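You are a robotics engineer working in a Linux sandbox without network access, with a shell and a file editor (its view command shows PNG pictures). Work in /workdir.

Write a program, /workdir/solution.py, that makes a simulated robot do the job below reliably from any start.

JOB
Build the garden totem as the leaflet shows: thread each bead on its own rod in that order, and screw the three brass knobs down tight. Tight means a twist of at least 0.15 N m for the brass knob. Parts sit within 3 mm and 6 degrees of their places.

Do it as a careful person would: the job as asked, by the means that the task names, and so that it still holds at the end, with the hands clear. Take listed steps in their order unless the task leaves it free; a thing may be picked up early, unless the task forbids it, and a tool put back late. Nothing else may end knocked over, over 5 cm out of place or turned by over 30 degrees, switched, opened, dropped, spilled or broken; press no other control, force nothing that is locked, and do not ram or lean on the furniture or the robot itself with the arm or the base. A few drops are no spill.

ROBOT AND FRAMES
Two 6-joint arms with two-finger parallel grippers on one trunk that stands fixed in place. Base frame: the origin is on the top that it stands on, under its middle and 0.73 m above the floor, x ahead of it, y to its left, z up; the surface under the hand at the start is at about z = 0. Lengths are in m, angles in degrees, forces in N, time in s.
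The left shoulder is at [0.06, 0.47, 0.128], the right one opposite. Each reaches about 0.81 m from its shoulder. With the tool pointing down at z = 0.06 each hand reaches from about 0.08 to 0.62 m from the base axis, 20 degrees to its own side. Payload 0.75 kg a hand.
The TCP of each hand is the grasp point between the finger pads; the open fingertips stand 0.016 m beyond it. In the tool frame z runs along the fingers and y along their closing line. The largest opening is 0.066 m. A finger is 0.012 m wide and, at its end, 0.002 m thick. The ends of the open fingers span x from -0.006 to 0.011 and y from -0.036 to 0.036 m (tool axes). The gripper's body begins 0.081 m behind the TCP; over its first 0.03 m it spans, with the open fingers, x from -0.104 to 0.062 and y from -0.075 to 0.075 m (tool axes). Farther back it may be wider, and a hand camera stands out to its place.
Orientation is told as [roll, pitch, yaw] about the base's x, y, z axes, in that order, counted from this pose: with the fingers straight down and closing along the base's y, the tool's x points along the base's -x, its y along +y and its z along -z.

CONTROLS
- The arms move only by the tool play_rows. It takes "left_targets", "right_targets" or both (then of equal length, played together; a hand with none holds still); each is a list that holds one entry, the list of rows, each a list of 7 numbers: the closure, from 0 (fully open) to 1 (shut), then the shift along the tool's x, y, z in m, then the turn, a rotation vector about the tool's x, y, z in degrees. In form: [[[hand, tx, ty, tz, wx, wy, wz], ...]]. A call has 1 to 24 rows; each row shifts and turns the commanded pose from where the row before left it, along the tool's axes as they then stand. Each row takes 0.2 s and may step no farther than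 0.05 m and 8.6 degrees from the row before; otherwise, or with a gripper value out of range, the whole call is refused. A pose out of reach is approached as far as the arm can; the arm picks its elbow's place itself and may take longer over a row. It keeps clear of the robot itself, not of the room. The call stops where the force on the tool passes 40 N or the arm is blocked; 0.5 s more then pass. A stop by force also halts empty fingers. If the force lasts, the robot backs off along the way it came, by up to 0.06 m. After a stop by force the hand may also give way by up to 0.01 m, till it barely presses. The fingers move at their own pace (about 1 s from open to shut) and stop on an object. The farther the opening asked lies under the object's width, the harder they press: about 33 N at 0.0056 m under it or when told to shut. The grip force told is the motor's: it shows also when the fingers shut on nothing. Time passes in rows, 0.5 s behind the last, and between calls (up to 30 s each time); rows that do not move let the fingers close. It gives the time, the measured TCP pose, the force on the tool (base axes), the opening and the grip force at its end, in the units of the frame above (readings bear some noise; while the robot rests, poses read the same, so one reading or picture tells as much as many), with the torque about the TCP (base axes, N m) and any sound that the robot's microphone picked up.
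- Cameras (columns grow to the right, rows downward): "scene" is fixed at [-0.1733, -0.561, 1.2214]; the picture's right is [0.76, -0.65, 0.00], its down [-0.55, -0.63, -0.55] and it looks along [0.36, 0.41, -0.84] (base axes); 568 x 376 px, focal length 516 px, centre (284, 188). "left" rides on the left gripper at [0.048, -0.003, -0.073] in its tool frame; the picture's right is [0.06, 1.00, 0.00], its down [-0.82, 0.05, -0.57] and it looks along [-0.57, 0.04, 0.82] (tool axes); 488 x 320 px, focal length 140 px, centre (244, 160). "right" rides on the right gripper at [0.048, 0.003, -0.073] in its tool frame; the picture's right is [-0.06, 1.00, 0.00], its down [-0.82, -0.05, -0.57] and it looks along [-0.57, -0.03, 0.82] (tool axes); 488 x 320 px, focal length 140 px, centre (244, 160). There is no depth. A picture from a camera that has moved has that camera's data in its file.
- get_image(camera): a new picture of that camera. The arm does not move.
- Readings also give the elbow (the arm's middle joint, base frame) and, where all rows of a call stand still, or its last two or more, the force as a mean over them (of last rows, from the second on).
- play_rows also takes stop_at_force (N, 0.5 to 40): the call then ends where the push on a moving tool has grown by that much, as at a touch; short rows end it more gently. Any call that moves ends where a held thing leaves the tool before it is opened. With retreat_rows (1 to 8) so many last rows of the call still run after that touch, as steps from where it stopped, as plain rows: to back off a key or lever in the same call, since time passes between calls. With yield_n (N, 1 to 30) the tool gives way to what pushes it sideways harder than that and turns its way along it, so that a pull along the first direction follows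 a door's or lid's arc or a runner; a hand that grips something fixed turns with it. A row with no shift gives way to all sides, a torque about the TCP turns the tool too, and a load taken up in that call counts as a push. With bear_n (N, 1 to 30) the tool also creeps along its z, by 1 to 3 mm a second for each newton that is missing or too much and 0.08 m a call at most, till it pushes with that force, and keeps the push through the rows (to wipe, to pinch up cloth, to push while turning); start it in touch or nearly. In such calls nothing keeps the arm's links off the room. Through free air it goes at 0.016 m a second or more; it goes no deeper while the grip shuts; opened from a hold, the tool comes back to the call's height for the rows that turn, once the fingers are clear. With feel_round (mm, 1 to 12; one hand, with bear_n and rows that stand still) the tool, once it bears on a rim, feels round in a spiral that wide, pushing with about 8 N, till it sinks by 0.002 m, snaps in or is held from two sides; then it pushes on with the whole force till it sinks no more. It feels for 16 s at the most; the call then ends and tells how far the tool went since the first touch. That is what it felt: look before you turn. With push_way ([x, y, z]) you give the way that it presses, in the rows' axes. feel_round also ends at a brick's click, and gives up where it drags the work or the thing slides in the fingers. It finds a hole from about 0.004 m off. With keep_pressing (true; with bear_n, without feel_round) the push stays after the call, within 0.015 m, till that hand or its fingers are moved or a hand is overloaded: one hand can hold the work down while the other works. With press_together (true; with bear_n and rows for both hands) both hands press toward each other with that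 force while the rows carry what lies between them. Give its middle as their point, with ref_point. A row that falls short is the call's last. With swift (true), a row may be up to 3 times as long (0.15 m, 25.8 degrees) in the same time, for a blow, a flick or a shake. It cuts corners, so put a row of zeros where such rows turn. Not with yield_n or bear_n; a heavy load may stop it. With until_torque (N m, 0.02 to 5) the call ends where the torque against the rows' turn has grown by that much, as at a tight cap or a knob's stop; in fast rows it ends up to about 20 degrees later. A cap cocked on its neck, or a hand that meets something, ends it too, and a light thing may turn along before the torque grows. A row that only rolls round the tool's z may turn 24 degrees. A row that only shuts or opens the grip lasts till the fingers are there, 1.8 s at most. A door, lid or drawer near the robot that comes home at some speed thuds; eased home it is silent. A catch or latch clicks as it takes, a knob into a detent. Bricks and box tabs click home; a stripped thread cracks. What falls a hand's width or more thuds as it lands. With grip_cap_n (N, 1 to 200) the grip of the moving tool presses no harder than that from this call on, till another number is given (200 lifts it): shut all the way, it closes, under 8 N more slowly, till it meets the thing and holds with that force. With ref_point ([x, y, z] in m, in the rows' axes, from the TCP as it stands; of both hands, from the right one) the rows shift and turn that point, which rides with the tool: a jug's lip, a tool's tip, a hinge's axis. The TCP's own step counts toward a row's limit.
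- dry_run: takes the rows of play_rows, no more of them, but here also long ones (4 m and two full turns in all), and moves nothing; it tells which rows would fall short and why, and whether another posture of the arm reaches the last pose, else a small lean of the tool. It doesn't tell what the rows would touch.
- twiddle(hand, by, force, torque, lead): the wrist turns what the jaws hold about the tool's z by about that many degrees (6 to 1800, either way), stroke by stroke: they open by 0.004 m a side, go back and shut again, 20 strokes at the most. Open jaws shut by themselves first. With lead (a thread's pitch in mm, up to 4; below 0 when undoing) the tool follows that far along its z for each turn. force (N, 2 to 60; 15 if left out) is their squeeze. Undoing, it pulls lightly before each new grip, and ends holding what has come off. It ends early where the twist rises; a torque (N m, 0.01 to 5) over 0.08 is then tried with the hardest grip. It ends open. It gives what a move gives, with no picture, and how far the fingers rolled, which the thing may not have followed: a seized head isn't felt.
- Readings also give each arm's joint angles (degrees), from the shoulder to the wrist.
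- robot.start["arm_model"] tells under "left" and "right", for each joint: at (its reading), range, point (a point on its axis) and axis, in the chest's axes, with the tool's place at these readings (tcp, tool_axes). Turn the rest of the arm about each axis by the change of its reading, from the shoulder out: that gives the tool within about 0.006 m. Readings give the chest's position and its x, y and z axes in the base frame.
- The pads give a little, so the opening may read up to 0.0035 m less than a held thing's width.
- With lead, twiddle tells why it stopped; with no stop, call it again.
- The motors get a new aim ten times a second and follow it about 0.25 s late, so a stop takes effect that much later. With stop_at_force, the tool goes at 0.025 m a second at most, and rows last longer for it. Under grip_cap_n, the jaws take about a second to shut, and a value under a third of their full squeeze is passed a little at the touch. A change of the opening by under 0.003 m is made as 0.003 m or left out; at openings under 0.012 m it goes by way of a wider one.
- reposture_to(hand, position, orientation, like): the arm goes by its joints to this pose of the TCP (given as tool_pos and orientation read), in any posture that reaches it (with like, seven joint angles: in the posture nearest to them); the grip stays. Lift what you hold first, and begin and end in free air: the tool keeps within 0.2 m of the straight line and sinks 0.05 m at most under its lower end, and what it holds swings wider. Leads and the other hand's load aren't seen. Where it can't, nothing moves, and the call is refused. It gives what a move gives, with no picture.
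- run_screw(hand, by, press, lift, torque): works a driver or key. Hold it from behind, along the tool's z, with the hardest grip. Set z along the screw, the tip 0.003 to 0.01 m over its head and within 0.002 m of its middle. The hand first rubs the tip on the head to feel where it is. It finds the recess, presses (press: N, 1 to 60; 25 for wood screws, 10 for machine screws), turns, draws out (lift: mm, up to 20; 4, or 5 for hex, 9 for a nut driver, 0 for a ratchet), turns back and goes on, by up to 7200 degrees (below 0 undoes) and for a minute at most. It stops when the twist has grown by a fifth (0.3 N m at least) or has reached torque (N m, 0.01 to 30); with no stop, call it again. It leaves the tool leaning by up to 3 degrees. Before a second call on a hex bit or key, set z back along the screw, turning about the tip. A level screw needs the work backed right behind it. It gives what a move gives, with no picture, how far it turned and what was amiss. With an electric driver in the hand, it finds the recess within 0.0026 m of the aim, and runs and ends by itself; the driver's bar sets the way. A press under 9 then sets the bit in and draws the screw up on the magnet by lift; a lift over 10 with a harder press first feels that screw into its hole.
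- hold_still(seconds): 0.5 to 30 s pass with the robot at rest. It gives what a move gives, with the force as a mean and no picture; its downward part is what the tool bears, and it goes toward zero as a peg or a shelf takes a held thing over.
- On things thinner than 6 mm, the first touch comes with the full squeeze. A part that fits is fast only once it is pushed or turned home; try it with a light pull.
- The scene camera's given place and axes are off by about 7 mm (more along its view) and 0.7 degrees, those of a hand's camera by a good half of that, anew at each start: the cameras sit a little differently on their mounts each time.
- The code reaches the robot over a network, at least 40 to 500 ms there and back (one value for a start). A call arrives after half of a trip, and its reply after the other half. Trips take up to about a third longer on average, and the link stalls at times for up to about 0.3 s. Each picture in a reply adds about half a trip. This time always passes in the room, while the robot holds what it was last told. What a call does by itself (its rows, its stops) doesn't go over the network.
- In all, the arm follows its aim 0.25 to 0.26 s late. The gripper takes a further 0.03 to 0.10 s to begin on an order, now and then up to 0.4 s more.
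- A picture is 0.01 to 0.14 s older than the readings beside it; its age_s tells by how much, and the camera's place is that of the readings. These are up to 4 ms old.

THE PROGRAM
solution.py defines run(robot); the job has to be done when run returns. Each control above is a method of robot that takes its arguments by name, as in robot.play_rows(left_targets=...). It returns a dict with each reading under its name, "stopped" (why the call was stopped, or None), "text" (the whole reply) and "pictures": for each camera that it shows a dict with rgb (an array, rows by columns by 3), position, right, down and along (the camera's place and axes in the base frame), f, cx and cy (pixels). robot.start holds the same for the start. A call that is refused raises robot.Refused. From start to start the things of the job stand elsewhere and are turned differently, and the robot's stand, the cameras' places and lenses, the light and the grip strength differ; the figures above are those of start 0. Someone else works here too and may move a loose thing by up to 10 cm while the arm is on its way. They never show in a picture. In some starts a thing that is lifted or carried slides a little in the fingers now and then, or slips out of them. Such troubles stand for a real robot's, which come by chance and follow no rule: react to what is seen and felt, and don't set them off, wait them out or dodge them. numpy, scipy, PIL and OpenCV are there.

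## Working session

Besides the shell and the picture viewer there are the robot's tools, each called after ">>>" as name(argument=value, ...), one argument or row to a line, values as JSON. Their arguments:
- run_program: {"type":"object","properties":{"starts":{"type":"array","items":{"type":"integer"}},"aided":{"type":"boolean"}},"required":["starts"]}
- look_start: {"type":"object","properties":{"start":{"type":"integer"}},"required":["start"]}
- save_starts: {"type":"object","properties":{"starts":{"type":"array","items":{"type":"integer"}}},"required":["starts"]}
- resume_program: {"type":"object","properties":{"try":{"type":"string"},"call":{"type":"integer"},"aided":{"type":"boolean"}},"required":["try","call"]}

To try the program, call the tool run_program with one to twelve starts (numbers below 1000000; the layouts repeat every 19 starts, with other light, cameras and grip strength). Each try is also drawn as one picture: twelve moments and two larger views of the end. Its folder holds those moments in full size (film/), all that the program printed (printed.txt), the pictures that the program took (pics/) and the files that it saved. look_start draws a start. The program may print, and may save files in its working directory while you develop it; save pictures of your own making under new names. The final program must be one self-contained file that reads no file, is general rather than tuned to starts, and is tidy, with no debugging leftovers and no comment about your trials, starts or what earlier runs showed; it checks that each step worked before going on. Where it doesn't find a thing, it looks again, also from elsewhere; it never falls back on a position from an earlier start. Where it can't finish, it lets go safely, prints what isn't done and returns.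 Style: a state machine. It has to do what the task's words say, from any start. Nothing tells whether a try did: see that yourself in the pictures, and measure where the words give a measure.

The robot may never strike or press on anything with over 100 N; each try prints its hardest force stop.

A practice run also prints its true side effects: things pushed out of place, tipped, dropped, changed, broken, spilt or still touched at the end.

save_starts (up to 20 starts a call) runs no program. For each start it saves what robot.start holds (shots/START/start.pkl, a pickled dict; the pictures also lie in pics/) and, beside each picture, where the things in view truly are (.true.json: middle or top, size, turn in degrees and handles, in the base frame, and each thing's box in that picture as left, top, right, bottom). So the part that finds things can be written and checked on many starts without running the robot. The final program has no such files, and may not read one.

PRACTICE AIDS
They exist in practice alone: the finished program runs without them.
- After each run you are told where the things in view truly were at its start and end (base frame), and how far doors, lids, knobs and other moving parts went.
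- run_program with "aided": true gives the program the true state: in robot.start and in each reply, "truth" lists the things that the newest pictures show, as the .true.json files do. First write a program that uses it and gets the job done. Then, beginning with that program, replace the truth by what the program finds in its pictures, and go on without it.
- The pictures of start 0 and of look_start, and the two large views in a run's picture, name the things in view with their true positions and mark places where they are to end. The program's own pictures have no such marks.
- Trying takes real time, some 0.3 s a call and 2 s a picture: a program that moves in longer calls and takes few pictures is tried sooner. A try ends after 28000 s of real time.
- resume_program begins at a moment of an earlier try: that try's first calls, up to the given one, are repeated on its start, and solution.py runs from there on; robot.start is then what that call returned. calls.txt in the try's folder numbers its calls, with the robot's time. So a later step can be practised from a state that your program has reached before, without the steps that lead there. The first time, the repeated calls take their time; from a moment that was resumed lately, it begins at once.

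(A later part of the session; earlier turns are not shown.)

```bash
cd /workdir && wc -l src/*.py && cat src/p6_job.py
```

```text
   108 src/dev.py
   167 src/p1_geometry.py
   465 src/p2_vision.py
   349 src/p3_scene.py
   187 src/p4_arm.py
   361 src/p5_plan.py
   459 src/p6_job.py
  2096 total


# ---------------------------------------------------------------------------------------------
# The job
# ---------------------------------------------------------------------------------------------

ATTEMPTS = 16                                 # at one place on a rod, before that rod is left
SLACKS = (0.0, 0.002, 0.004)
KNOB_GRIP = np.array([0, 0, 0.009])           # a seated knob's middle in the hand that turns it
KNOB_OPENING = 0.034
STROKES = 16                                  # twice what a knob's thread takes
SEATING_TWIST, TIGHT_TWIST = 0.1, 0.165       # in N m beyond the wrist's own friction


def fit_load(view):
    """The held part as a view shows it, placed in the tool's axes; None if it does not show.

    It keeps the tilt that it was thought to have, unless another one fits clearly better.
    """
    load = view.load

    def fit(tilt, freedom):
        axis = view.tool_axes @ turn(1, tilt * DEG) @ load.axis
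        part = Part(load.kind, view.from_tool(load.position), axis, [0.004, 0.0005, 0.004, 0, 0, 0])
        part.held, part.frame = True, view.tool_axes
        adjust([part], [view], (12, 6))
        part.spread[3:] = freedom / 3, freedom, freedom / 3
        adjust([part], [view], (5, 3, 2))
        return merit(part, [view]), part

    kept, part = fit(0, 0.0)
    tilts = range(0, 180 if load.shape.symmetric else 360, 30)
    best, other = max((fit(tilt, 15 * DEG) for tilt in tilts), key=lambda trial: trial[0])
    if best > 1.2 * kept + 0.003 and angle_between(other.axis, part.axis) > 5 * DEG:
        part = other
    axis = part.axis @ view.tool_axes
    axis = -axis if load.shape.symmetric and axis[2] > 0 else axis
    position = (part.position - view.tool_position) @ view.tool_axes
    return Part(load.kind, position, axis) if agreement(part, [view]) > SEEN / 2 else None


class Job:
    """The state machine. Each state does one step, checks it and returns the next state."""

    def __init__(self, robot):
        self.robot = robot
        self.arms = {side: Arm(robot, side) for side in SIDES}
        self.arm = self.arms["left"]          # the arm at work; the other one is parked
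        self.scene = self.rod = self.part = self.plan = None
        self.attempts, self.tight = Counter(), set()
        self.unproved = set()                 # rods whose topmost part has yet to be seen on them
        self.shunned, self.aimed = [], []     # grasps and views already tried for the present part
        self.tours = self.pulls = self.strokes = 0
        self.rise, self.seated = 0.0, False   # how high the knob at work is, and if it has stopped
        self.idle_twists = {side: [0.03] for side in SIDES}

    def run(self):
        state = self.survey
        while state:
            try:
                state = state()
            except (Interrupted, self.robot.Refused) as reason:
                print(f"{state.__name__}: {reason}")
                after = {self.recover: self.choose, self.finish: self.report}
                state = after.get(state, self.recover)

    # ---- helpers ----------------------------------------------------------------------------

    @property
    def base(self):
        return self.scene.base

    @property
    def planner(self):
        return Planner(self.scene, self.arms)

    def best_plan(self, task):
        """The plan for a task that gives up the least room."""
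        plans = (task(Planner(self.scene, self.arms, slack)) for slack in SLACKS)
        return next(filter(None, plans), Plan(np.inf))

    def wanted(self, rod):
        return (*LEAFLET[rod], KNOB, KNOB)[len(self.base.stacks[rod])]

    def go(self, joints):
        self.arm.travel(self.planner.route(self.arm, joints))

    def use(self, side):
        if side != self.arm.side:
            self.go(station(self.arm.side, *PARKED))
            self.arm = self.arms[side]

    def look_at(self, points, near=None, **wishes):
        near = self.arm.joints if near is None else near
        self.go(self.planner.viewpoint(self.arm, np.array(points), near, **wishes))
        return self.arm.look()

    def nearest_side(self, point):
        return min(SIDES, key=lambda side: np.linalg.norm(point - SHOULDERS[side]))

    def holds(self):
        load = self.arm.load
        return load and abs(self.arm.gap - 2 * load.shape.extent(load.axis[1])) < 0.006

    def check_load(self, view):
        load = self.holds() and fit_load(view)
        if not load:
            raise Interrupted("the part is not in the hand as it should be")
        self.arm.load = load

    def plan_delivery(self):
        """Plan to put the held part on its rod, or on the board if that keeps going wrong."""
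        attempts = self.attempts[self.rod]
        task = Planner.relay if attempts >= ATTEMPTS or len(self.aimed) >= 3 else Planner.delivery
        self.plan = self.best_plan(lambda planner: task(planner, self.arm.side, self.arm.load, self.rod))
        if not self.plan:
            raise Interrupted("there is no place for the part")

    def stations(self):
        """Joint angles for views of the whole table, from a little elsewhere in each new tour."""
        change = np.r_[0.03 * turn(2, 2.4 * self.tours)[:2, 0], 0.01, 15 * np.sin(self.tours), 0]
        return [station(self.arm.side, *pose + change * (self.tours > 0)) for pose in TOUR]

    def place(self, kind):
        self.base.stacks[self.rod].append(kind)
        self.unproved.add(self.rod)

    # ---- finding ----------------------------------------------------------------------------

    def survey(self):
        """Park both arms; then each takes its pictures of the table and is parked again."""
        views = []
        for side, arm in self.arms.items():
            position, axes = arm.pose
            raised = (position + 0.15 * (SHOULDERS[side] - position)) * [1, 1, 0] + 0.27 * UP
            arm.travel([inverse(side, raised, axes, LEAST_BEND), station(side, *PARKED)])
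        for side, self.arm in self.arms.items():
            for joints in self.stations():
                self.arm.travel([joints])
                views.append(self.arm.look())
            self.arm.travel([station(side, *PARKED)])
        scene = Scene(views, self.base.stacks if self.scene else [[] for _ in RODS])
        if agreement(scene.base, views, scene.bodies()) < SEEN / 2:
            raise Interrupted("the base does not show")
        self.scene = scene
        return self.choose

    def choose(self):
        """Take on the lowest open place of the totem, with the knobs last."""
        if not self.scene:
            self.tours += 1
            return self.survey if self.tours < 3 else self.report
        if self.arm.load:
            self.attempts[self.rod] += 1
            return self.inspect if self.attempts[self.rod] < ATTEMPTS + 4 else self.finish
        rods = [rod for rod in RODS if rod not in self.tight and self.attempts[rod] < ATTEMPTS]
        if not rods:
            return self.finish
        margin = 0.0 if any(self.base.stacks) else 0.007
        if self.pulls < 4 and not self.planner.reaches(self.base, margin):
            return self.shift_base
        self.rod = min(rods, key=lambda rod: (rod not in self.unproved, self.wanted(rod) == KNOB,
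                                              len(self.base.stacks[rod]) + self.attempts[rod] // 4))
        self.attempts[self.rod] += 1
        if self.rod in self.unproved:
            return self.verify
        parts = [part for part in self.scene.loose if part.kind == self.wanted(self.rod)]
        if not parts:
            return self.search
        if len(parts) > 1:
            parts.sort(key=lambda part: self.planner.grasp(part, self.rod, self.shunned).cost)
        self.part = parts[0]
        plain = self.part.kind != KNOB and self.part.tilt < 2 * DEG and self.attempts[self.rod] == 1
        return self.approach if plain else self.examine

    def search(self):
        """Look all over the table for the base and for the part that is wanted."""
        views, kind = [], self.wanted(self.rod)
        self.tours += 1
        for side in sorted(SIDES, key=lambda side: side != self.arm.side):
            self.use(side)
            for joints in self.stations():
                room = self.planner.room(side, joints[None], self.arm.gap, self.arm.load).min()
                if room > 0.01 and np.isfinite(self.planner.strain(side, joints)):
                    self.go(joints)
                    views.append(self.arm.look())
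            if not self.scene.follow_base(views):
                self.scene.find_base(views, self.base.stacks)
            self.scene.review(views, thorough=True)
            if self.arm.load or self.unproved or any(part.kind == kind for part in self.scene.loose):
                return self.choose
        self.place(kind)
        return self.verify

    def examine(self):
        """Look at the part closely from two sides, to learn how it lies."""
        self.use(self.nearest_side(self.part.position))
        self.arm.open(WIDEST)
        views = []
        for _ in range(2):
            views.append(self.look_at([self.part.position], taken=views, steep=0.3))
        if not self.scene.recognise(self.part, views):
            self.scene.review(views, thorough=True)
            return self.choose
        self.scene.review(views)
        return self.approach if self.part in self.scene.loose else self.choose

    def shift_base(self):
        """Lift one end of the base a little, and take it to where each knob can be screwed on."""
        self.pulls += 1
        plan, rod, pull = self.planner.pull()
        self.use(plan.side)
        arm, before = self.arm, self.base.top(rod)
        self.go(plan.joints(plan.point + plan.way_out))
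        arm.open(plan.gap)
        if not self.scene.follow_base([arm.look()]):
            return self.search
        point = plan.point + self.base.top(rod) - before
        arm.move(plan.load.position, point, plan.axes, step=0.008, free=False)
        arm.grip(HARDEST)
        lead = 0.012 * UP                     # the soft arm has to aim beyond where it is to be
        for share in (0, 0, 0, 0.3, 0.6, 1, 1):
            goal = point + share * pull + 0.005 * UP
            arm.move(plan.load.position, goal + lead, plan.axes, step=0.004, free=False)
            lead = np.clip(lead + goal - arm.point(plan.load.position), -0.03, 0.03)
        pull = (arm.point(plan.load.position) - point) * [1, 1, 0]
        arm.move(plan.load.position, point + pull, plan.axes, step=0.002, free=False)
        self.scene.base = self.base.dragged(rod, pull)
        arm.open(plan.gap)
        arm.shift(plan.way_out, free=False)
        self.go(station(arm.side, *PARKED))
        return self.survey

    # ---- taking -----------------------------------------------------------------------------

    def approach(self):
        """Go close to the part, and see that it and its neighbours still are where they were."""
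        plan = self.best_plan(lambda planner: planner.grasp(self.part, self.rod, self.shunned))
        if not plan:
            raise Interrupted("there is no way to grasp the part")
        self.use(plan.side)
        self.go(plan.joints(plan.point + plan.way_out))
        self.arm.open(plan.gap)
        view = self.arm.look()
        found = self.scene.follow_part(self.part, [view])
        if self.scene.review([view]) or not found:
            return self.choose
        if np.linalg.norm(self.part.position - plan.point) > 0.007:
            return self.choose
        self.plan, plan.point = plan, self.part.position
        return self.grasp

    def grasp(self):
        arm, plan, part = self.arm, self.plan, self.part
        self.shunned.append(plan)
        self.aimed = []
        arm.move(plan.load.position, plan.point, plan.axes, step=0.008, free=False)
        arm.centre(plan.load.position, plan.point, 0.0007 if part.kind == KNOB else 0.0015)
        arm.grip(GENTLE)
        position, axes = arm.pose
        arm.load = Part(part.kind, (part.position - position) @ axes * [1, 0, 1],
                        part.axis @ axes * np.sign(part.axis @ axes @ plan.load.axis))
        if self.holds():
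            self.scene.loose.remove(part)
        else:
            arm.open(plan.gap)
        arm.shift(plan.way_out, free=False)
        return self.inspect if arm.load else self.choose

    def inspect(self):
        """See how the part lies in the hand, and whether it can go on its rod like that."""
        self.check_load(self.arm.look())
        self.plan_delivery()
        return self.aim if self.plan.on_rod else self.put_down

    def put_down(self):
        """Stand the part on a free place, from which it can be taken in a better way."""
        arm, plan = self.arm, self.plan
        self.go(plan.joints(plan.point + plan.way_out))
        view = arm.look()
        if self.scene.review([view]):
            return self.choose
        self.check_load(view)
        arm.move(arm.load.position, plan.point, plan.axes, step=0.006, free=False)
        self.scene.loose.append(Part(arm.load.kind, plan.point, plan.axes @ arm.load.axis))
        arm.open(plan.gap)
        arm.shift(plan.way_out, free=False)
        return self.choose

    # ---- threading --------------------------------------------------------------------------

    def above_rod(self):
        return self.plan.joints(self.base.tip(self.rod) + (0.016 + self.arm.load.shape.half) * UP)

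    def aim(self):
        """From beside the rod, see in one picture where its tip and the held part are."""
        tip, top = self.base.tip(self.rod), self.base.top(self.rod)
        view = self.look_at([tip, (tip + top) / 2, top, *self.base.world(Base.POINTS[::16])],
                            self.above_rod(), taken=self.aimed)
        self.check_load(view)
        if not (self.scene.follow_base([view]) and self.scene.follow_rod(self.rod, view)):
            self.aimed.append(view)
            return self.search if len(self.aimed) > 1 else self.choose
        if np.linalg.norm(self.base.tip(self.rod) - tip) > 0.01:
            return self.choose
        self.plan_delivery()
        self.aimed.append(view)
        return self.thread if self.plan.on_rod else self.put_down

    def thread(self):
        """Bring the part's hole over the rod's tip, and lower it on to the rod."""
        arm, plan, load, tip = self.arm, self.plan, self.arm.load, self.base.tip(self.rod)
        mouth, depth = load.position - load.shape.half * load.axis, 0.004 if load.kind == KNOB else 0.012
        self.go(self.above_rod())
        arm.move(mouth, tip + HOVER * UP, plan.axes, step=0.004)
        arm.centre(mouth, tip, 0.0007)
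        arm.move(mouth, tip - depth * UP, plan.axes, step=0.003, free=False)
        if arm.point(mouth)[2] > tip[2] - depth + 0.006:
            raise Interrupted("the part does not go on the rod")
        self.place(load.kind)
        self.strokes, self.rise = 0, TRAVEL
        return self.screw if load.kind == KNOB else self.release

    def release(self):
        """Take the bead down the rod as far as the hand can go, and let it slide home."""
        arm, plan, load = self.arm, self.plan, self.arm.load
        arm.move(load.position, plan.point, plan.axes, step=0.008, free=False)
        arm.open(plan.gap)
        clear = self.base.tip(self.rod) + (0.012 + load.shape.half) * UP
        arm.move(load.position, clear, free=False)
        return self.verify

    def verify(self):
        """See that the rod bears the part that was put on it last."""
        stack, views = self.base.stacks[self.rod], []
        knob = stack[-1] == KNOB
        self.use(knob and self.planner.screwing_side(self.rod) or self.arm.side)
        while len(views) < 3:
            seat = self.base.threaded(self.rod)[-1]
            points = seat.world(circle(seat.shape.radius, 0, 6))
            views.append(self.look_at([seat.position, *points], taken=views, steep=0.0))
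            if not self.scene.follow_base(views[-1:]):
                continue
            part = self.scene.topmost(self.rod, views[-1], knob * TRAVEL / 2)
            rise = part and part.position[2] - self.base.threaded(self.rod)[-1].position[2]
            if part and knob:
                self.arm.open(KNOB_OPENING)
                self.go(inverse(self.arm.side, part.position + 0.025 * UP,
                                hand_pose(-SIDES[self.arm.side], 0), LEAST_BEND))
                self.strokes, self.rise, self.seated = 0, np.clip(rise, 0, TRAVEL), False
                return self.regrip
            if part and abs(rise) < 0.006:
                self.unproved.remove(self.rod)
                self.attempts[self.rod], self.shunned = 0, []
                return self.choose
        if not self.scene.follow_base(views):
            return self.search
        stack.pop()
        self.unproved.remove(self.rod)
        self.scene.review(views, thorough=True)
        return self.choose

    # ---- screwing ---------------------------------------------------------------------------

    def roll_limit(self):
        return min(150 * DEG, WRIST_RANGE - 4 * DEG - self.arm.reading[4])

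    def screw(self):
        """Turn the knob by one stroke of the wrist, or till it meets its seat."""
        arm = self.arm
        if self.rise >= TRAVEL:               # pressed lightly and turned back, it finds the thread
            arm.shift(-0.003 * UP, step=0.002, free=False)
            arm.roll(-self.roll_limit() - arm.reading[5])
        start = arm.reading[5]
        stopped = arm.roll(self.roll_limit() - start, 13 * DEG, until_torque=SEATING_TWIST)
        self.idle_twists[arm.side] += [] if stopped else [arm.twist]
        self.rise = max(self.rise - PITCH * (arm.reading[5] - start) / (2 * np.pi), 0.0)
        self.seated = stopped and self.rise < TRAVEL / 2
        arm.open(KNOB_OPENING)
        return self.regrip

    def regrip(self):
        """Turn the open hand back, see where the knob has got to, and take it again."""
        arm = self.arm
        self.strokes += 1
        if self.strokes > STROKES:
            raise Interrupted("the knob does not get tight")
        start = -self.roll_limit() + (self.strokes % 4 * 55 * DEG if self.seated else 0)
        arm.roll(start - arm.reading[5])
        knob = self.scene.topmost(self.rod, arm.look(), self.rise, 0.0002)
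        if not knob:
            raise Interrupted("the knob does not show on its rod")
        astray = (knob.position - self.base.tip(self.rod)) * [1, 1, 0]
        self.base.position = self.base.position + astray
        seat, axes = self.base.threaded(self.rod)[-1].position, arm.pose[1]
        for _ in range(3):
            miss = seat - arm.point(KNOB_GRIP)
            if np.linalg.norm(miss) < 0.0028:
                break
            if miss[2] > -0.005:
                arm.shift((0.008 + miss[2]) * UP, step=0.003)
            arm.move(KNOB_GRIP, seat, swing(axes[:, 2], -UP) @ axes, step=0.003)
        arm.centre(KNOB_GRIP, seat, 0.0007)
        arm.grip(HARDEST)
        if abs(arm.gap + 0.001 - 2 * knob.shape.radius) > 0.0015:
            raise Interrupted("the knob is not in the hand as it should be")
        return self.tighten if self.seated else self.screw

    def tighten(self):
        """Twist the seated knob till the fingers creep on it, and measure the twist that it bears."""
        arm, twists = self.arm, []
        for _ in range(7):
            arm.roll(3 * DEG)
            twists.append(arm.twist - np.median(self.idle_twists[arm.side]))
        arm.open(KNOB_OPENING)
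        twist = np.convolve(twists, np.ones(3) / 3, "valid").max()
        if twist < TIGHT_TWIST:
            self.seated = twist > SEATING_TWIST / 2
            return self.regrip
        self.tight.add(self.rod)
        self.unproved.remove(self.rod)
        self.shunned = []
        arm.shift(0.025 * UP)
        return self.choose

    # ---- ending -----------------------------------------------------------------------------

    def recover(self):
        """After a move has gone wrong, get clear and take stock."""
        arm, position = self.arm, self.arm.pose[0]
        if self.rod in self.unproved or not self.holds():
            arm.open(min(arm.gap + 0.009, WIDEST))
        clear = 0.09
        if self.scene and self.base.inside(position) > 0:
            clear = 0.035 + min(map(self.base.tip, RODS),
                                key=lambda tip: np.linalg.norm((tip - position)[:2]))[2]
        arm.shift(max(clear - position[2], 0.005) * UP, free=False)
        return self.choose

    def finish(self):
        """Park the arm; a part that it still holds is set on the table below that place first."""
        arm = self.arm
        self.go(station(arm.side, *PARKED))
        if arm.load:
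            down = (arm.pose[0][2] - 0.024) * UP
            arm.shift(-down, free=False)
            arm.open(WIDEST)
            arm.shift(down)
        return self.report

    def report(self):
        for rod in RODS:
            if rod not in self.tight:
                lack = self.wanted(rod) if self.scene else "beads"
                print(f"Not done: rod {rod + 1} from the left still needs its {lack}.")


def run(robot):
    Job(robot).run()
```

```bash
cd /workdir && cat src/dev.py && cat build.py && cat resume.py && ls runs
```

```text
# ======================= development wrappers =======================
import pickle, time, traceback, copy as _copy
cv2.setNumThreads(1)
np.set_printoptions(precision=1, suppress=True, linewidth=200)
LOG = []
_print = print
TRACE = open("trace.txt", "w")
def trace_line(*a): _print(*a, file=TRACE, flush=True)
def print(*a):
    trace_line(*a); _print("t%.0f p%d" % (CUR["time"], CUR["pics"]), *a)
CUR = {"state": None, "job": None, "pics": 0, "calls": 0, "time": 0, "truth": None}
_note = Arm.note
def note(self, reply):
    CUR["calls"] += 1; CUR["time"] = reply["time"]; CUR["gf"] = max(CUR.get("gf", 0), reply[self.side + "_gripper_force"])
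    heard = [l for l in reply["text"].split("\n") if "heard" in l]
    if heard or reply.get("stopped"): (trace_line if "torque grew" in str(reply.get("stopped")) else print)("    !", CUR["time"], heard, str(reply.get("stopped"))[:110])
    return _note(self, reply)
Arm.note = note
def look(self):
    r = self.robot.get_image(camera=self.side)
    self.picture = r["pictures"][self.side]
    view = self.last_view(); self.reading = view.reading
    CUR["pics"] += 1; CUR["calls"] += 1; CUR["truth"] = r.get("truth")
    job = CUR["job"]
    LOG.append(dict(n=CUR["pics"], call=CUR["calls"], state=CUR["state"], side=self.side, gap=self.gap, truth=r.get("truth"), rod=job.rod,
                    picture={k: v for k, v in self.picture.items() if k != "rgb"},
                    blob=pickle.dumps(pack(job))))
    return view
Arm.look = look
def pk(b):
    return None if b is None else (getattr(b, "kind", None), b.position, b.axes)
def pack(job):
    s = job.scene
    d = dict(load=pk(job.arm.load), part=pk(job.part), cal={k: (a.calibration.joints.value, a.calibration.mount.value, a.calibration.wood, a.calibration.camera_position, a.calibration.camera_axes) for k, a in job.arms.items()})
    if s: d.update(board=pk(s.board), leaflet=pk(s.leaflet), base=pk(s.base), stacks=s.base.stacks, loose=[pk(p) for p in s.loose])
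    return d
def mm(v): return str((np.asarray(v) * 1000).round(1)).replace("  ", " ")
def wrap(cls, name, show):
    f = getattr(cls, name) if cls else globals()[name]
    def g(*a, **k):
        r = f(*a, **k)
        t = show(r, *a, **k)
        if t: trace_line("    ", name, t)
        return r
    setattr(cls, name, g) if cls else globals().__setitem__(name, g)
_agreement = agreement
def inroom(load, v):
    p = Part(load.kind, v.from_tool(load.position), v.tool_axes @ load.axis); p.held = True; return p
def agreement(*a, **k):
    CUR["agree"] = r = _agreement(*a, **k); return r
wrap(None, "fit_load", lambda r, v: "%.2f %s tilt %.0f (was %s %.0f) gap %.1f" % (_agreement(inroom(r, v), [v]) if r else 0, r and mm(r.position), np.arctan2(r.axis[0], -r.axis[2]) / DEG if r else 0, mm(v.load.position), np.arctan2(v.load.axis[0], -v.load.axis[2]) / DEG, v.gap * 1000))
wrap(Scene, "follow_base", lambda r, s, v: "%s %.2f %s %s" % (r, CUR["agree"], mm(s.base.value[:3]), s.base.value[3:] / DEG))
_frod = Scene.follow_rod
def frod(s, rod, view):
    p = s.base.position; r = _frod(s, rod, view); trace_line("     follow_rod", r, "%.2f" % CUR["agree"], mm(s.base.position - p), "tip", mm(s.base.tip(rod))); return r
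Scene.follow_rod = frod
wrap(Scene, "topmost", lambda r, s, rod, v, *a: "%.2f %s" % (CUR["agree"], r and mm(r.position - s.base.threaded(rod)[-1].position)))
wrap(Scene, "follow_part", lambda r, s, p, v: "%s %.2f %s at %s" % (r, CUR["agree"], mm(p.value[:3]), mm(p.position)))
wrap(Scene, "recognise", lambda r, s, p, v: "%s %.2f %s tilt %.0f" % (r, _agreement(p, v), mm(p.position), p.tilt / DEG))
wrap(Scene, "in_doubt", lambda r, s, p, v: r and "%s %s %.2f" % (p.kind, mm(p.position), CUR["agree"]))
wrap(Scene, "review", lambda r, s, v, **k: r and "found; last %s %s" % (s.loose[-1].kind, mm(s.loose[-1].position)))
wrap(Arm, "centre", lambda r, a, o, p, t: mm(a.point(o) - p))
wrap(Arm, "move", lambda r, a, o, p, *x, **k: CUR["state"] in ("thread", "release", "regrip", "put_down", "grasp", "shift_base", "screw") and mm(a.point(o) - p))
wrap(Job, "best_plan", lambda r, j, t: "none" if not r else "%s cost %.1f lean %.0f slant %.0f rod %s at %s gap %.0f" % (r.side, r.cost, angle_between(r.axes[:, 2], -UP) / DEG, angle_between(r.load.axis, -UP) / DEG, r.on_rod, mm(r.point), r.gap * 1000))
wrap(Arm, "roll", lambda r, a, x, *o, **k: CUR["state"] in ("screw", "tighten") and "%.0f -> %.0f twist %.2f gap %.1f" % (x / DEG, a.reading[5] / DEG, a.twist, a.gap * 1000))
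STOP = RESUME = None
SNAP = {}
import zlib, base64, types
def snapshot(job, name):
    d = dict(job.__dict__); d.pop("robot"); d.pop("survey", None); arms = {}
    for k, a in job.arms.items():
        arms[k] = b = copy(a); b.robot = None; b.picture = dict(a.picture, rgb=np.zeros(a.picture["rgb"].shape, np.uint8))
    d["arms"], d["arm"] = arms, arms[job.arm.side]
    d["aimed"] = [types.SimpleNamespace(position=v.position) for v in job.aimed]
    return name, zlib.compress(pickle.dumps((d, name, dict(pics=CUR["pics"], calls=CUR["calls"]))), 1)
def run(robot):
    import sys
    if getattr(sys.modules.get(__name__), "Job", None) is not Job:
        sys.modules[__name__] = types.ModuleType("snapshots"); sys.modules[__name__].__dict__.update(globals())
    job = CUR["job"] = Job.__new__(Job) if RESUME else Job(robot)
    def state_wrap(name):
        f = getattr(Job, name)
        def g(self):
            CUR["state"] = name
            if name == "choose" and STOP and STOP(self): return None
            if self.scene: SNAP[CUR["calls"] - 2] = snapshot(self, name)
            if name != "choose": trace_line("%s t%.0f c%d p%d cpu%.0f" % (name, CUR["time"], CUR["calls"] - 2, CUR["pics"], time.process_time()), "" if self.rod is None else "rod %d %s #%d" % (self.rod, self.wanted(self.rod), self.attempts[self.rod]))
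            return f(self)
        g.__name__ = name
        setattr(Job, name, g)
    for name in STATES: state_wrap(name)
    try:
        if RESUME:
            d, name, cur = pickle.loads(zlib.decompress(base64.b64decode(RESUME)))
            d["robot"] = robot
            for a in d["arms"].values(): a.robot = robot
            job.__dict__.update(d); CUR.update(cur); job.arm.note(robot.start); CUR["calls"] -= 1
            job.survey = getattr(job, name)
        job.run()
        print("END t%.0f c%d p%d cpu%.0f" % (CUR["time"], CUR["calls"], CUR["pics"], time.process_time()), job.tight, [len(s) for s in job.base.stacks], "grip", CUR["gf"])
    except Exception:
        print(traceback.format_exc())
    finally:
        pickle.dump(LOG, open("log.pkl", "wb")); pickle.dump(SNAP, open("snap.pkl", "wb"))
STATES = "survey choose search examine approach grasp inspect put_down aim thread release verify screw regrip tighten recover finish shift_base".split()
STATES = [s for s in STATES if hasattr(Job, s)]
import glob,sys
def source():
    return ''.join(open(f).read() for f in sorted(glob.glob('/workdir/src/p*.py')))
if __name__=='__main__':
    s=source()
    open('/workdir/totem.py','w').write(s)
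    if len(sys.argv)>1:
        open('/workdir/solution.py','w').write(s+(open('/workdir/src/dev.py').read()+'\n'.join(sys.argv[2:])+'\n' if sys.argv[1]=='dev' else ''))
    print(len(s.split('\n')),'lines')
import sys,pickle,base64,subprocess
run,call=sys.argv[1],int(sys.argv[2])
name,blob=pickle.load(open(f'/workdir/runs/{run}/snap.pkl','rb'))[call]
print('resume in',name)
subprocess.run(['python','build.py','dev','RESUME=%r'%base64.b64encode(blob).decode(),*sys.argv[3:]])
002_start3
003_start3
004_start3
005_start3
006_start3
007_start3
008_start19
008_start20
008_start21
008_start22
009_start19
009_start23
009_start24
009_start25
009_start26
009_start27
009_start28
009_start29
009_start30
009_start31
009_start32
009_start33
010_start34
010_start35
010_start36
010_start37
011_start3
012_start19
012_start27
012_start36
013_start3
014_start3
015_start3
016_start3
017_start3
018_start3
019_start26
020_start26
021_start27
022_start3
023_start0
023_start1
023_start3
024_start11
024_start7
025_start11
025_start7
026_start11
026_start7
027_start1
027_start7
028_start1
029_start1
030_start7
```

```bash
cd /workdir && cat src/p1_geometry.py src/p4_arm.py
```

```text
"""Build the garden totem: thread sixteen beads on three rods and screw three knobs down tight.

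The hand cameras survey the table and calibrate both arms on what they see. A state machine then
takes the parts one by one in the leaflet's order: look, grasp, check, thread or screw, check.
Lengths are in metres and angles in radians, unless a name says degrees.
"""
from collections import Counter
from copy import copy
from dataclasses import dataclass
from itertools import product

import cv2
import numpy as np
from scipy.spatial.transform import Rotation

DEG = np.pi / 180
UP = np.array([0.0, 0.0, 1.0])

# ---------------------------------------------------------------------------------------------
# The kit
# ---------------------------------------------------------------------------------------------

# The leaflet's rods from left to right as seen from the label, each from the bottom up.
LEAFLET = (
    ("green disc", "white round", "brown tapered", "blue disc", "yellow barrel"),
    ("blue barrel", "yellow disc", "green round", "white tapered", "brown disc", "blue round"),
    ("brown round", "white disc", "blue tapered", "green barrel", "yellow tapered"),
)
RODS = range(len(LEAFLET))
KNOB = "brass knob"
BEADS = [kind for stack in LEAFLET for kind in stack]

BOARD_SIZE = np.array([0.28, 0.76, 0.012])
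BASE_SIZE = np.array([0.0886, 0.2288, 0.0295])    # the label lies along the base's -x edge
SHEET_SIZE, SHEET_LEAN = np.array([0.297, 0.42, 0]), 30 * DEG
ROD_PLACES = (0.08, 0.0, -0.08)               # along the base's y
ROD_RADIUS = 0.0028
THREAD = 0.010                                # a rod's length above its last bead
TRAVEL, PITCH = 0.0065, 0.001                 # how far a knob screws down in all, and in a turn


def circle(radius, height, count=32):
    angle = np.arange(count) * 2 * np.pi / count
    return np.stack([radius * np.cos(angle), radius * np.sin(angle), np.full(count, height)], 1)


class Shape:
    """A convex solid of revolution about z, given by (radius, height) corners in millimetres.

    The last corner is the rim of its flat face; hole is the rim of the hole in that face.
    """

    def __init__(self, corners, hole, symmetric=True):
        corners = np.array(corners) / 1000
        self.symmetric, self.face, self.hole = symmetric, corners[-1], np.array(hole) / 1000
        self.corners = np.r_[corners, corners * [1, -1]] if symmetric else corners
        self.points = np.concatenate([circle(*corner) for corner in self.corners])
        self.radius, self.half = self.corners.max(0)

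    def extent(self, cosine):
        """How far the solid reaches in a direction that has this cosine to its axis."""
        return (self.corners @ [np.sqrt(np.maximum(0.0, 1 - cosine ** 2)), cosine]).max(0)


SHAPES = {
    "disc": Shape([(26, 3.8), (12.1, 8.5)], (3.45, 6.5)),
    "round": Shape([(17.3, 5), (9.2, 14)], (3.45, 12)),
    "tapered": Shape([(21.5, 3.1), (9.1, 11.4)], (3.45, 9.4)),
    "barrel": Shape([(15, 5), (13.6, 13)], (3.45, 11)),
    "knob": Shape([(2, 11), (5.5, 10.1), (9, 7.9), (11.4, 5.2), (12.5, 2.5), (12.4, -11)], (4.2, -11),
                  symmetric=False),
}


def shape_of(kind):
    return SHAPES[kind.split()[1]]


def stack_height(kinds):
    return sum(2 * shape_of(kind).half for kind in kinds)


# ---------------------------------------------------------------------------------------------
# Rotations and the arms' kinematics (all of it works on stacks of poses as well)
# ---------------------------------------------------------------------------------------------

SIDES = {"left": 1, "right": -1}
SHOULDERS = {side: np.array([0.06, 0.47 * sign, 0.128]) for side, sign in SIDES.items()}
UPPER_ARM, FOREARM, HAND, ELBOW_OFFSET = 0.3059, 0.3, 0.1998, 11.22 * DEG
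TOOL_DOWN = np.diag([-1.0, 1.0, -1.0])
LEAST_BEND = 8 * DEG                          # a straighter elbow does not follow its aims


def unit(vector):
    return vector / (np.linalg.norm(vector, axis=-1, keepdims=True) + 1e-12)


def angle_between(a, b):
    return np.arccos(np.clip(np.sum(unit(a) * unit(b), axis=-1), -1, 1))


def turn(axis, angle):
    """Rotation about axis 0 (x), 1 (y) or 2 (z)."""
    i, j = (axis + 1) % 3, (axis + 2) % 3
    matrix = np.zeros(np.shape(angle) + (3, 3))
    matrix[..., axis, axis] = 1
    matrix[..., i, i] = matrix[..., j, j] = np.cos(angle)
    matrix[..., j, i] = np.sin(angle)
    matrix[..., i, j] = -matrix[..., j, i]
    return matrix


def rotation(vector):
    return cv2.Rodrigues(np.asarray(vector, float))[0]


def rotation_vector(matrix):
    return Rotation.from_matrix(matrix).as_rotvec()


def swing(start, end):
    """The shortest rotation that takes one direction to another."""
    return rotation(unit(np.cross(start, end) + [1e-9, 0, 0]) * angle_between(start, end))


def hand_pose(azimuth, lean, roll=0.0):
    """Fingers down, leaning towards the azimuth; a positive lean has the camera underneath."""
    return turn(2, azimuth) @ turn(1, np.pi - lean) @ turn(2, roll)


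def forward(side, joints):
    """TCP position and tool axes at these joint angles."""
    q = np.moveaxis(np.asarray(joints), -1, 0)
    waist = turn(2, q[0])
    forearm = waist @ turn(1, q[1] + q[2])
    axes = forearm @ turn(2, q[3]) @ turn(1, q[4]) @ turn(2, q[5])
    upper = waist @ turn(1, q[1] + ELBOW_OFFSET)
    links = UPPER_ARM * upper[..., 2] + FOREARM * forearm[..., 2] + HAND * axes[..., 2]
    return SHOULDERS[side] + links, axes


def inverse(side, position, axes, least_bend=3 * DEG):
    """Elbow-up joint angles for a pose; out of reach, the elbow comes out with the least bend."""
    x, y, z = np.moveaxis(position - HAND * axes[..., 2] - SHOULDERS[side], -1, 0)
    cosine = (x * x + y * y + z * z - UPPER_ARM ** 2 - FOREARM ** 2) / (2 * UPPER_ARM * FOREARM)
    bend = np.arccos(np.clip(cosine, -1, np.cos(least_bend)))
    waist = np.arctan2(y, x)
    upper = np.arctan2(np.hypot(x, y), z) - np.arctan2(FOREARM * np.sin(bend),
                                                       UPPER_ARM + FOREARM * np.cos(bend))
    wrist = np.swapaxes(turn(2, waist) @ turn(1, upper + bend), -1, -2) @ axes
    return np.stack([waist, upper - ELBOW_OFFSET, bend + ELBOW_OFFSET,
                     np.arctan2(wrist[..., 1, 2], wrist[..., 0, 2]),
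                     np.arccos(np.clip(wrist[..., 2, 2], -1, 1)),
                     np.arctan2(wrist[..., 2, 1], -wrist[..., 2, 0])], -1)


def joint_twists(side, joints):
    """Columns that tell how each joint moves the hand: shift at the origin, then turn."""
    q = joints
    waist = turn(2, q[0])
    forearm = waist @ turn(1, q[1] + q[2])
    hand = forearm @ turn(2, q[3]) @ turn(1, q[4])
    elbow = SHOULDERS[side] + UPPER_ARM * (waist @ turn(1, q[1] + ELBOW_OFFSET))[:, 2]
    wrist = elbow + FOREARM * forearm[:, 2]
    axes = np.array([UP, waist[:, 1], waist[:, 1], forearm[:, 2], hand[:, 1], hand[:, 2]])
    points = np.array([SHOULDERS[side]] * 2 + [elbow] + [wrist] * 3)
    return np.r_[np.cross(points, axes).T, axes.T]


# ---------------------------------------------------------------------------------------------
# Moving an arm
# ---------------------------------------------------------------------------------------------

WIDEST = 0.066                                # the gripper's largest opening
GENTLE, HARDEST = 15, 200                     # grip forces in N
ROWS_PER_CALL = 24
ROLL = np.eye(6)[5]


class Interrupted(Exception):
    """A move ended early, or there was no clear way for it."""


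def strides(side, path):
    """How far the hand shifts and turns in each step of a path of joint angles."""
    positions, axes = forward(side, path)
    back = np.swapaxes(axes[:-1], 1, 2)
    return (back @ np.diff(positions, axis=0)[..., None])[..., 0], rotation_vector(back @ axes[1:])


def step_count(side, start, goal, shift, angle):
    shifts, turns = strides(side, np.linspace(start, goal, 6))
    return np.maximum(np.linalg.norm(shifts, axis=1) / shift,
                      np.linalg.norm(turns, axis=1) / angle).sum()


def eased(steps):
    """Shares of a way that begins and ends softly and would take so many steps at full speed."""
    return (1 - np.cos(np.linspace(0, np.pi, int(steps * np.pi / 2) + 3)[1:, None])) / 2


class Lag:
    """How far each soft joint trails its aim, by its load and its way; it is learnt on the go."""

    def __init__(self):
        self.terms = DEG * np.array([[0, 0.14, 0, 0], [-0.2, 0.5, -0.96, 0.6], [0, 0.3, -0.4, 0.15],
                                     [0, 0.15, 0, 0], [0, 0.22, -0.25, 0], [0, 0.18, 0, 0]])
        self.doubt = np.tile(np.eye(4) * 0.5, (6, 1, 1))

    @staticmethod
    def causes(joints, way):
        upper, forearm, hand = np.sin(np.cumsum(joints[[1, 2, 4]]) + [ELBOW_OFFSET, 0, 0])
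        load = np.array([0, upper + 0.6 * forearm + 0.15 * hand, forearm + 0.3 * hand, 0, hand, 0])
        return np.stack([np.ones(6), way, load, way * abs(load)], 1)

    def predict(self, joints, way):
        return np.sum(self.terms * self.causes(joints, way), 1)

    def learn(self, joints, way, lag):
        misses = lag - self.predict(joints, way)
        for joint in np.flatnonzero((way != 0) & (abs(misses) < 0.9 * DEG)):
            causes = self.causes(joints, way)[joint]
            link = self.doubt[joint] @ causes
            gain = link / (causes @ link + 1)
            self.terms[joint] += gain * misses[joint]
            self.doubt[joint] += 0.002 * np.eye(4) - np.outer(gain, link)


class Arm:
    """An arm with its gripper and camera. It takes and gives true poses, not those it reads."""

    def __init__(self, robot, side):
        self.robot, self.side, self.lag, self.closure = robot, side, Lag(), 0.0
        self.picture = self.note(robot.start)["pictures"][side]
        self.calibration = Calibration(side, self.picture, *forward(side, self.reading))
        self.aim, self.aim_known = self.reading, False
        self.load = None                      # the part that it holds, placed in the tool's axes

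    def note(self, reply):
        angles = Rotation.from_euler("xyz", reply[f"{self.side}_orientation"], degrees=True)
        self.reading = inverse(self.side, np.array(reply[f"{self.side}_tool_pos"]),
                               angles.as_matrix() @ TOOL_DOWN)
        self.gap, self.twist = reply[f"{self.side}_finger_gap"], reply[f"{self.side}_torque"][2]
        return reply

    @property
    def joints(self):
        return self.reading + self.calibration.joints.value

    @property
    def pose(self):
        return forward(self.side, self.joints)

    def point(self, offset):
        position, axes = self.pose
        return position + axes @ offset

    def last_view(self):
        return View(self.calibration, self.picture, self.gap, self.load)

    def look(self):
        self.picture = self.robot.get_image(camera=self.side)["pictures"][self.side]
        view = self.last_view()
        self.reading = view.reading
        return view

    def play(self, aims, **options):
        """Send joint aims as rows; returns why the robot stopped early, or None."""
        for first in range(0, len(aims), ROWS_PER_CALL):
            batch = aims[first:first + ROWS_PER_CALL]
            shifts, turns = strides(self.side, np.array([self.aim, *batch]))
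            rows = np.c_[np.full(len(batch), self.closure), shifts, turns / DEG].round(8).tolist()
            reply = self.note(self.robot.play_rows(**{f"{self.side}_targets": [rows]}, **options))
            self.aim = batch[-1]
            if reply["stopped"] or "out of reach" in reply["text"]:
                self.aim, self.aim_known = self.reading, False
                return reply["stopped"] or "a pose was out of reach"
        return None

    def follow(self, path, free=True):
        """Go along a path of joint angles, aiming ahead by the lag; free means without touch."""
        if free and not self.aim_known:
            self.renew_aim()
        path = np.array([self.joints, *path]) - self.calibration.joints.value
        ways = np.sign(np.diff(path, axis=0)) * (np.ptp(path, axis=0) > 0.08 * DEG)
        aims = [self.aim]
        for joints, way in zip(path, [ways[0], *ways]):
            aim = np.where(ways.any(0), joints + self.lag.predict(joints, way), self.aim)
            count = int(step_count(self.side, aims[-1], aim, 0.048, 8.3 * DEG)) + 1
            aims += list(np.linspace(aims[-1], aim, count + 1)[1:])
        stopped = self.play(aims[1:] + aims[-1:])
        if stopped or (free and np.linalg.norm(strides(self.side, [path[-1], self.reading])[0]) > 0.025):
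            raise Interrupted(stopped or "the hand did not arrive")
        if free and self.aim_known:
            moved = (path[-1] - path[-8:][0]) * ways[-1] > 0.3 * DEG
            self.lag.learn(self.reading, ways[-1] * moved, self.aim - self.reading)

    def travel(self, corners):
        """Go through free air by way of these joint angles."""
        corners = [self.joints, *corners]
        self.follow(np.concatenate([
            start + (goal - start) * eased(step_count(self.side, start, goal, 0.04, 7.5 * DEG))
            for start, goal in zip(corners, corners[1:])]))

    def renew_aim(self):
        """Rows count from the aim before them, which a stop leaves unknown: set it outright."""
        self.aim = self.reading + self.lag.predict(self.reading, np.zeros(6))
        position, axes = forward(self.side, self.aim)
        angles = Rotation.from_matrix(axes @ TOOL_DOWN).as_euler("xyz", degrees=True)
        mirror = np.where([1, 0, 0, 1, 0, 1], -SIDES[self.side], 1)
        try:
            reply = self.note(self.robot.reposture_to(
                hand=self.side, position=position.tolist(), orientation=angles.tolist(),
                like=np.insert(self.aim * mirror / DEG, 2, 0).tolist()))
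        except self.robot.Refused:
            reply = {"stopped": True}
        self.aim_known = not reply["stopped"]
        self.aim = self.aim if self.aim_known else self.reading

    def move(self, offset, point, axes=None, step=0.012, free=True):
        """Bring a point of the hand to a point in the room, along a straight line."""
        start, start_axes = self.point(offset), self.pose[1]
        turning = rotation_vector(start_axes.T @ (start_axes if axes is None else axes))
        shares = eased(max(np.linalg.norm(point - start) / step, np.linalg.norm(turning) / 0.08))
        poses = start_axes @ Rotation.from_rotvec(shares * turning).as_matrix()
        positions = start + shares * (point - start) - poses @ offset
        self.follow(inverse(self.side, positions, poses, LEAST_BEND), free)

    def shift(self, way, **options):
        self.move(np.zeros(3), self.pose[0] + way, **options)

    def centre(self, offset, point, tolerance):
        """Bring a point of the hand level with a point in the room, by small turns of the wrist."""
        for _ in range(4):
            miss = (point - self.point(offset))[:2]
            if np.linalg.norm(miss) < tolerance:
                return
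            wrist = joint_twists(self.side, self.joints)[:, 3:5]
            moves = wrist[:3] + np.cross(wrist[3:].T, self.point(offset)).T
            turns = np.clip(np.linalg.solve(moves[:2], miss), -2 * DEG, 2 * DEG)
            self.follow([self.joints + np.r_[0, 0, 0, turns, 0]])

    def roll(self, angle, step=23 * DEG, **options):
        """Turn about the fingers' axis alone; returns why it stopped early, or None."""
        angles = np.linspace(0, angle, int(abs(angle) / step) + 2)[1:, None]
        return self.play(self.aim + angles * ROLL, **options)

    def grip(self, force):
        self.closure = 1.0
        self.play([self.aim] * 2, grip_cap_n=force)

    def open(self, gap):
        self.closure, self.load = max(0.0, 1 - gap / WIDEST), None
        self.play([self.aim])
```

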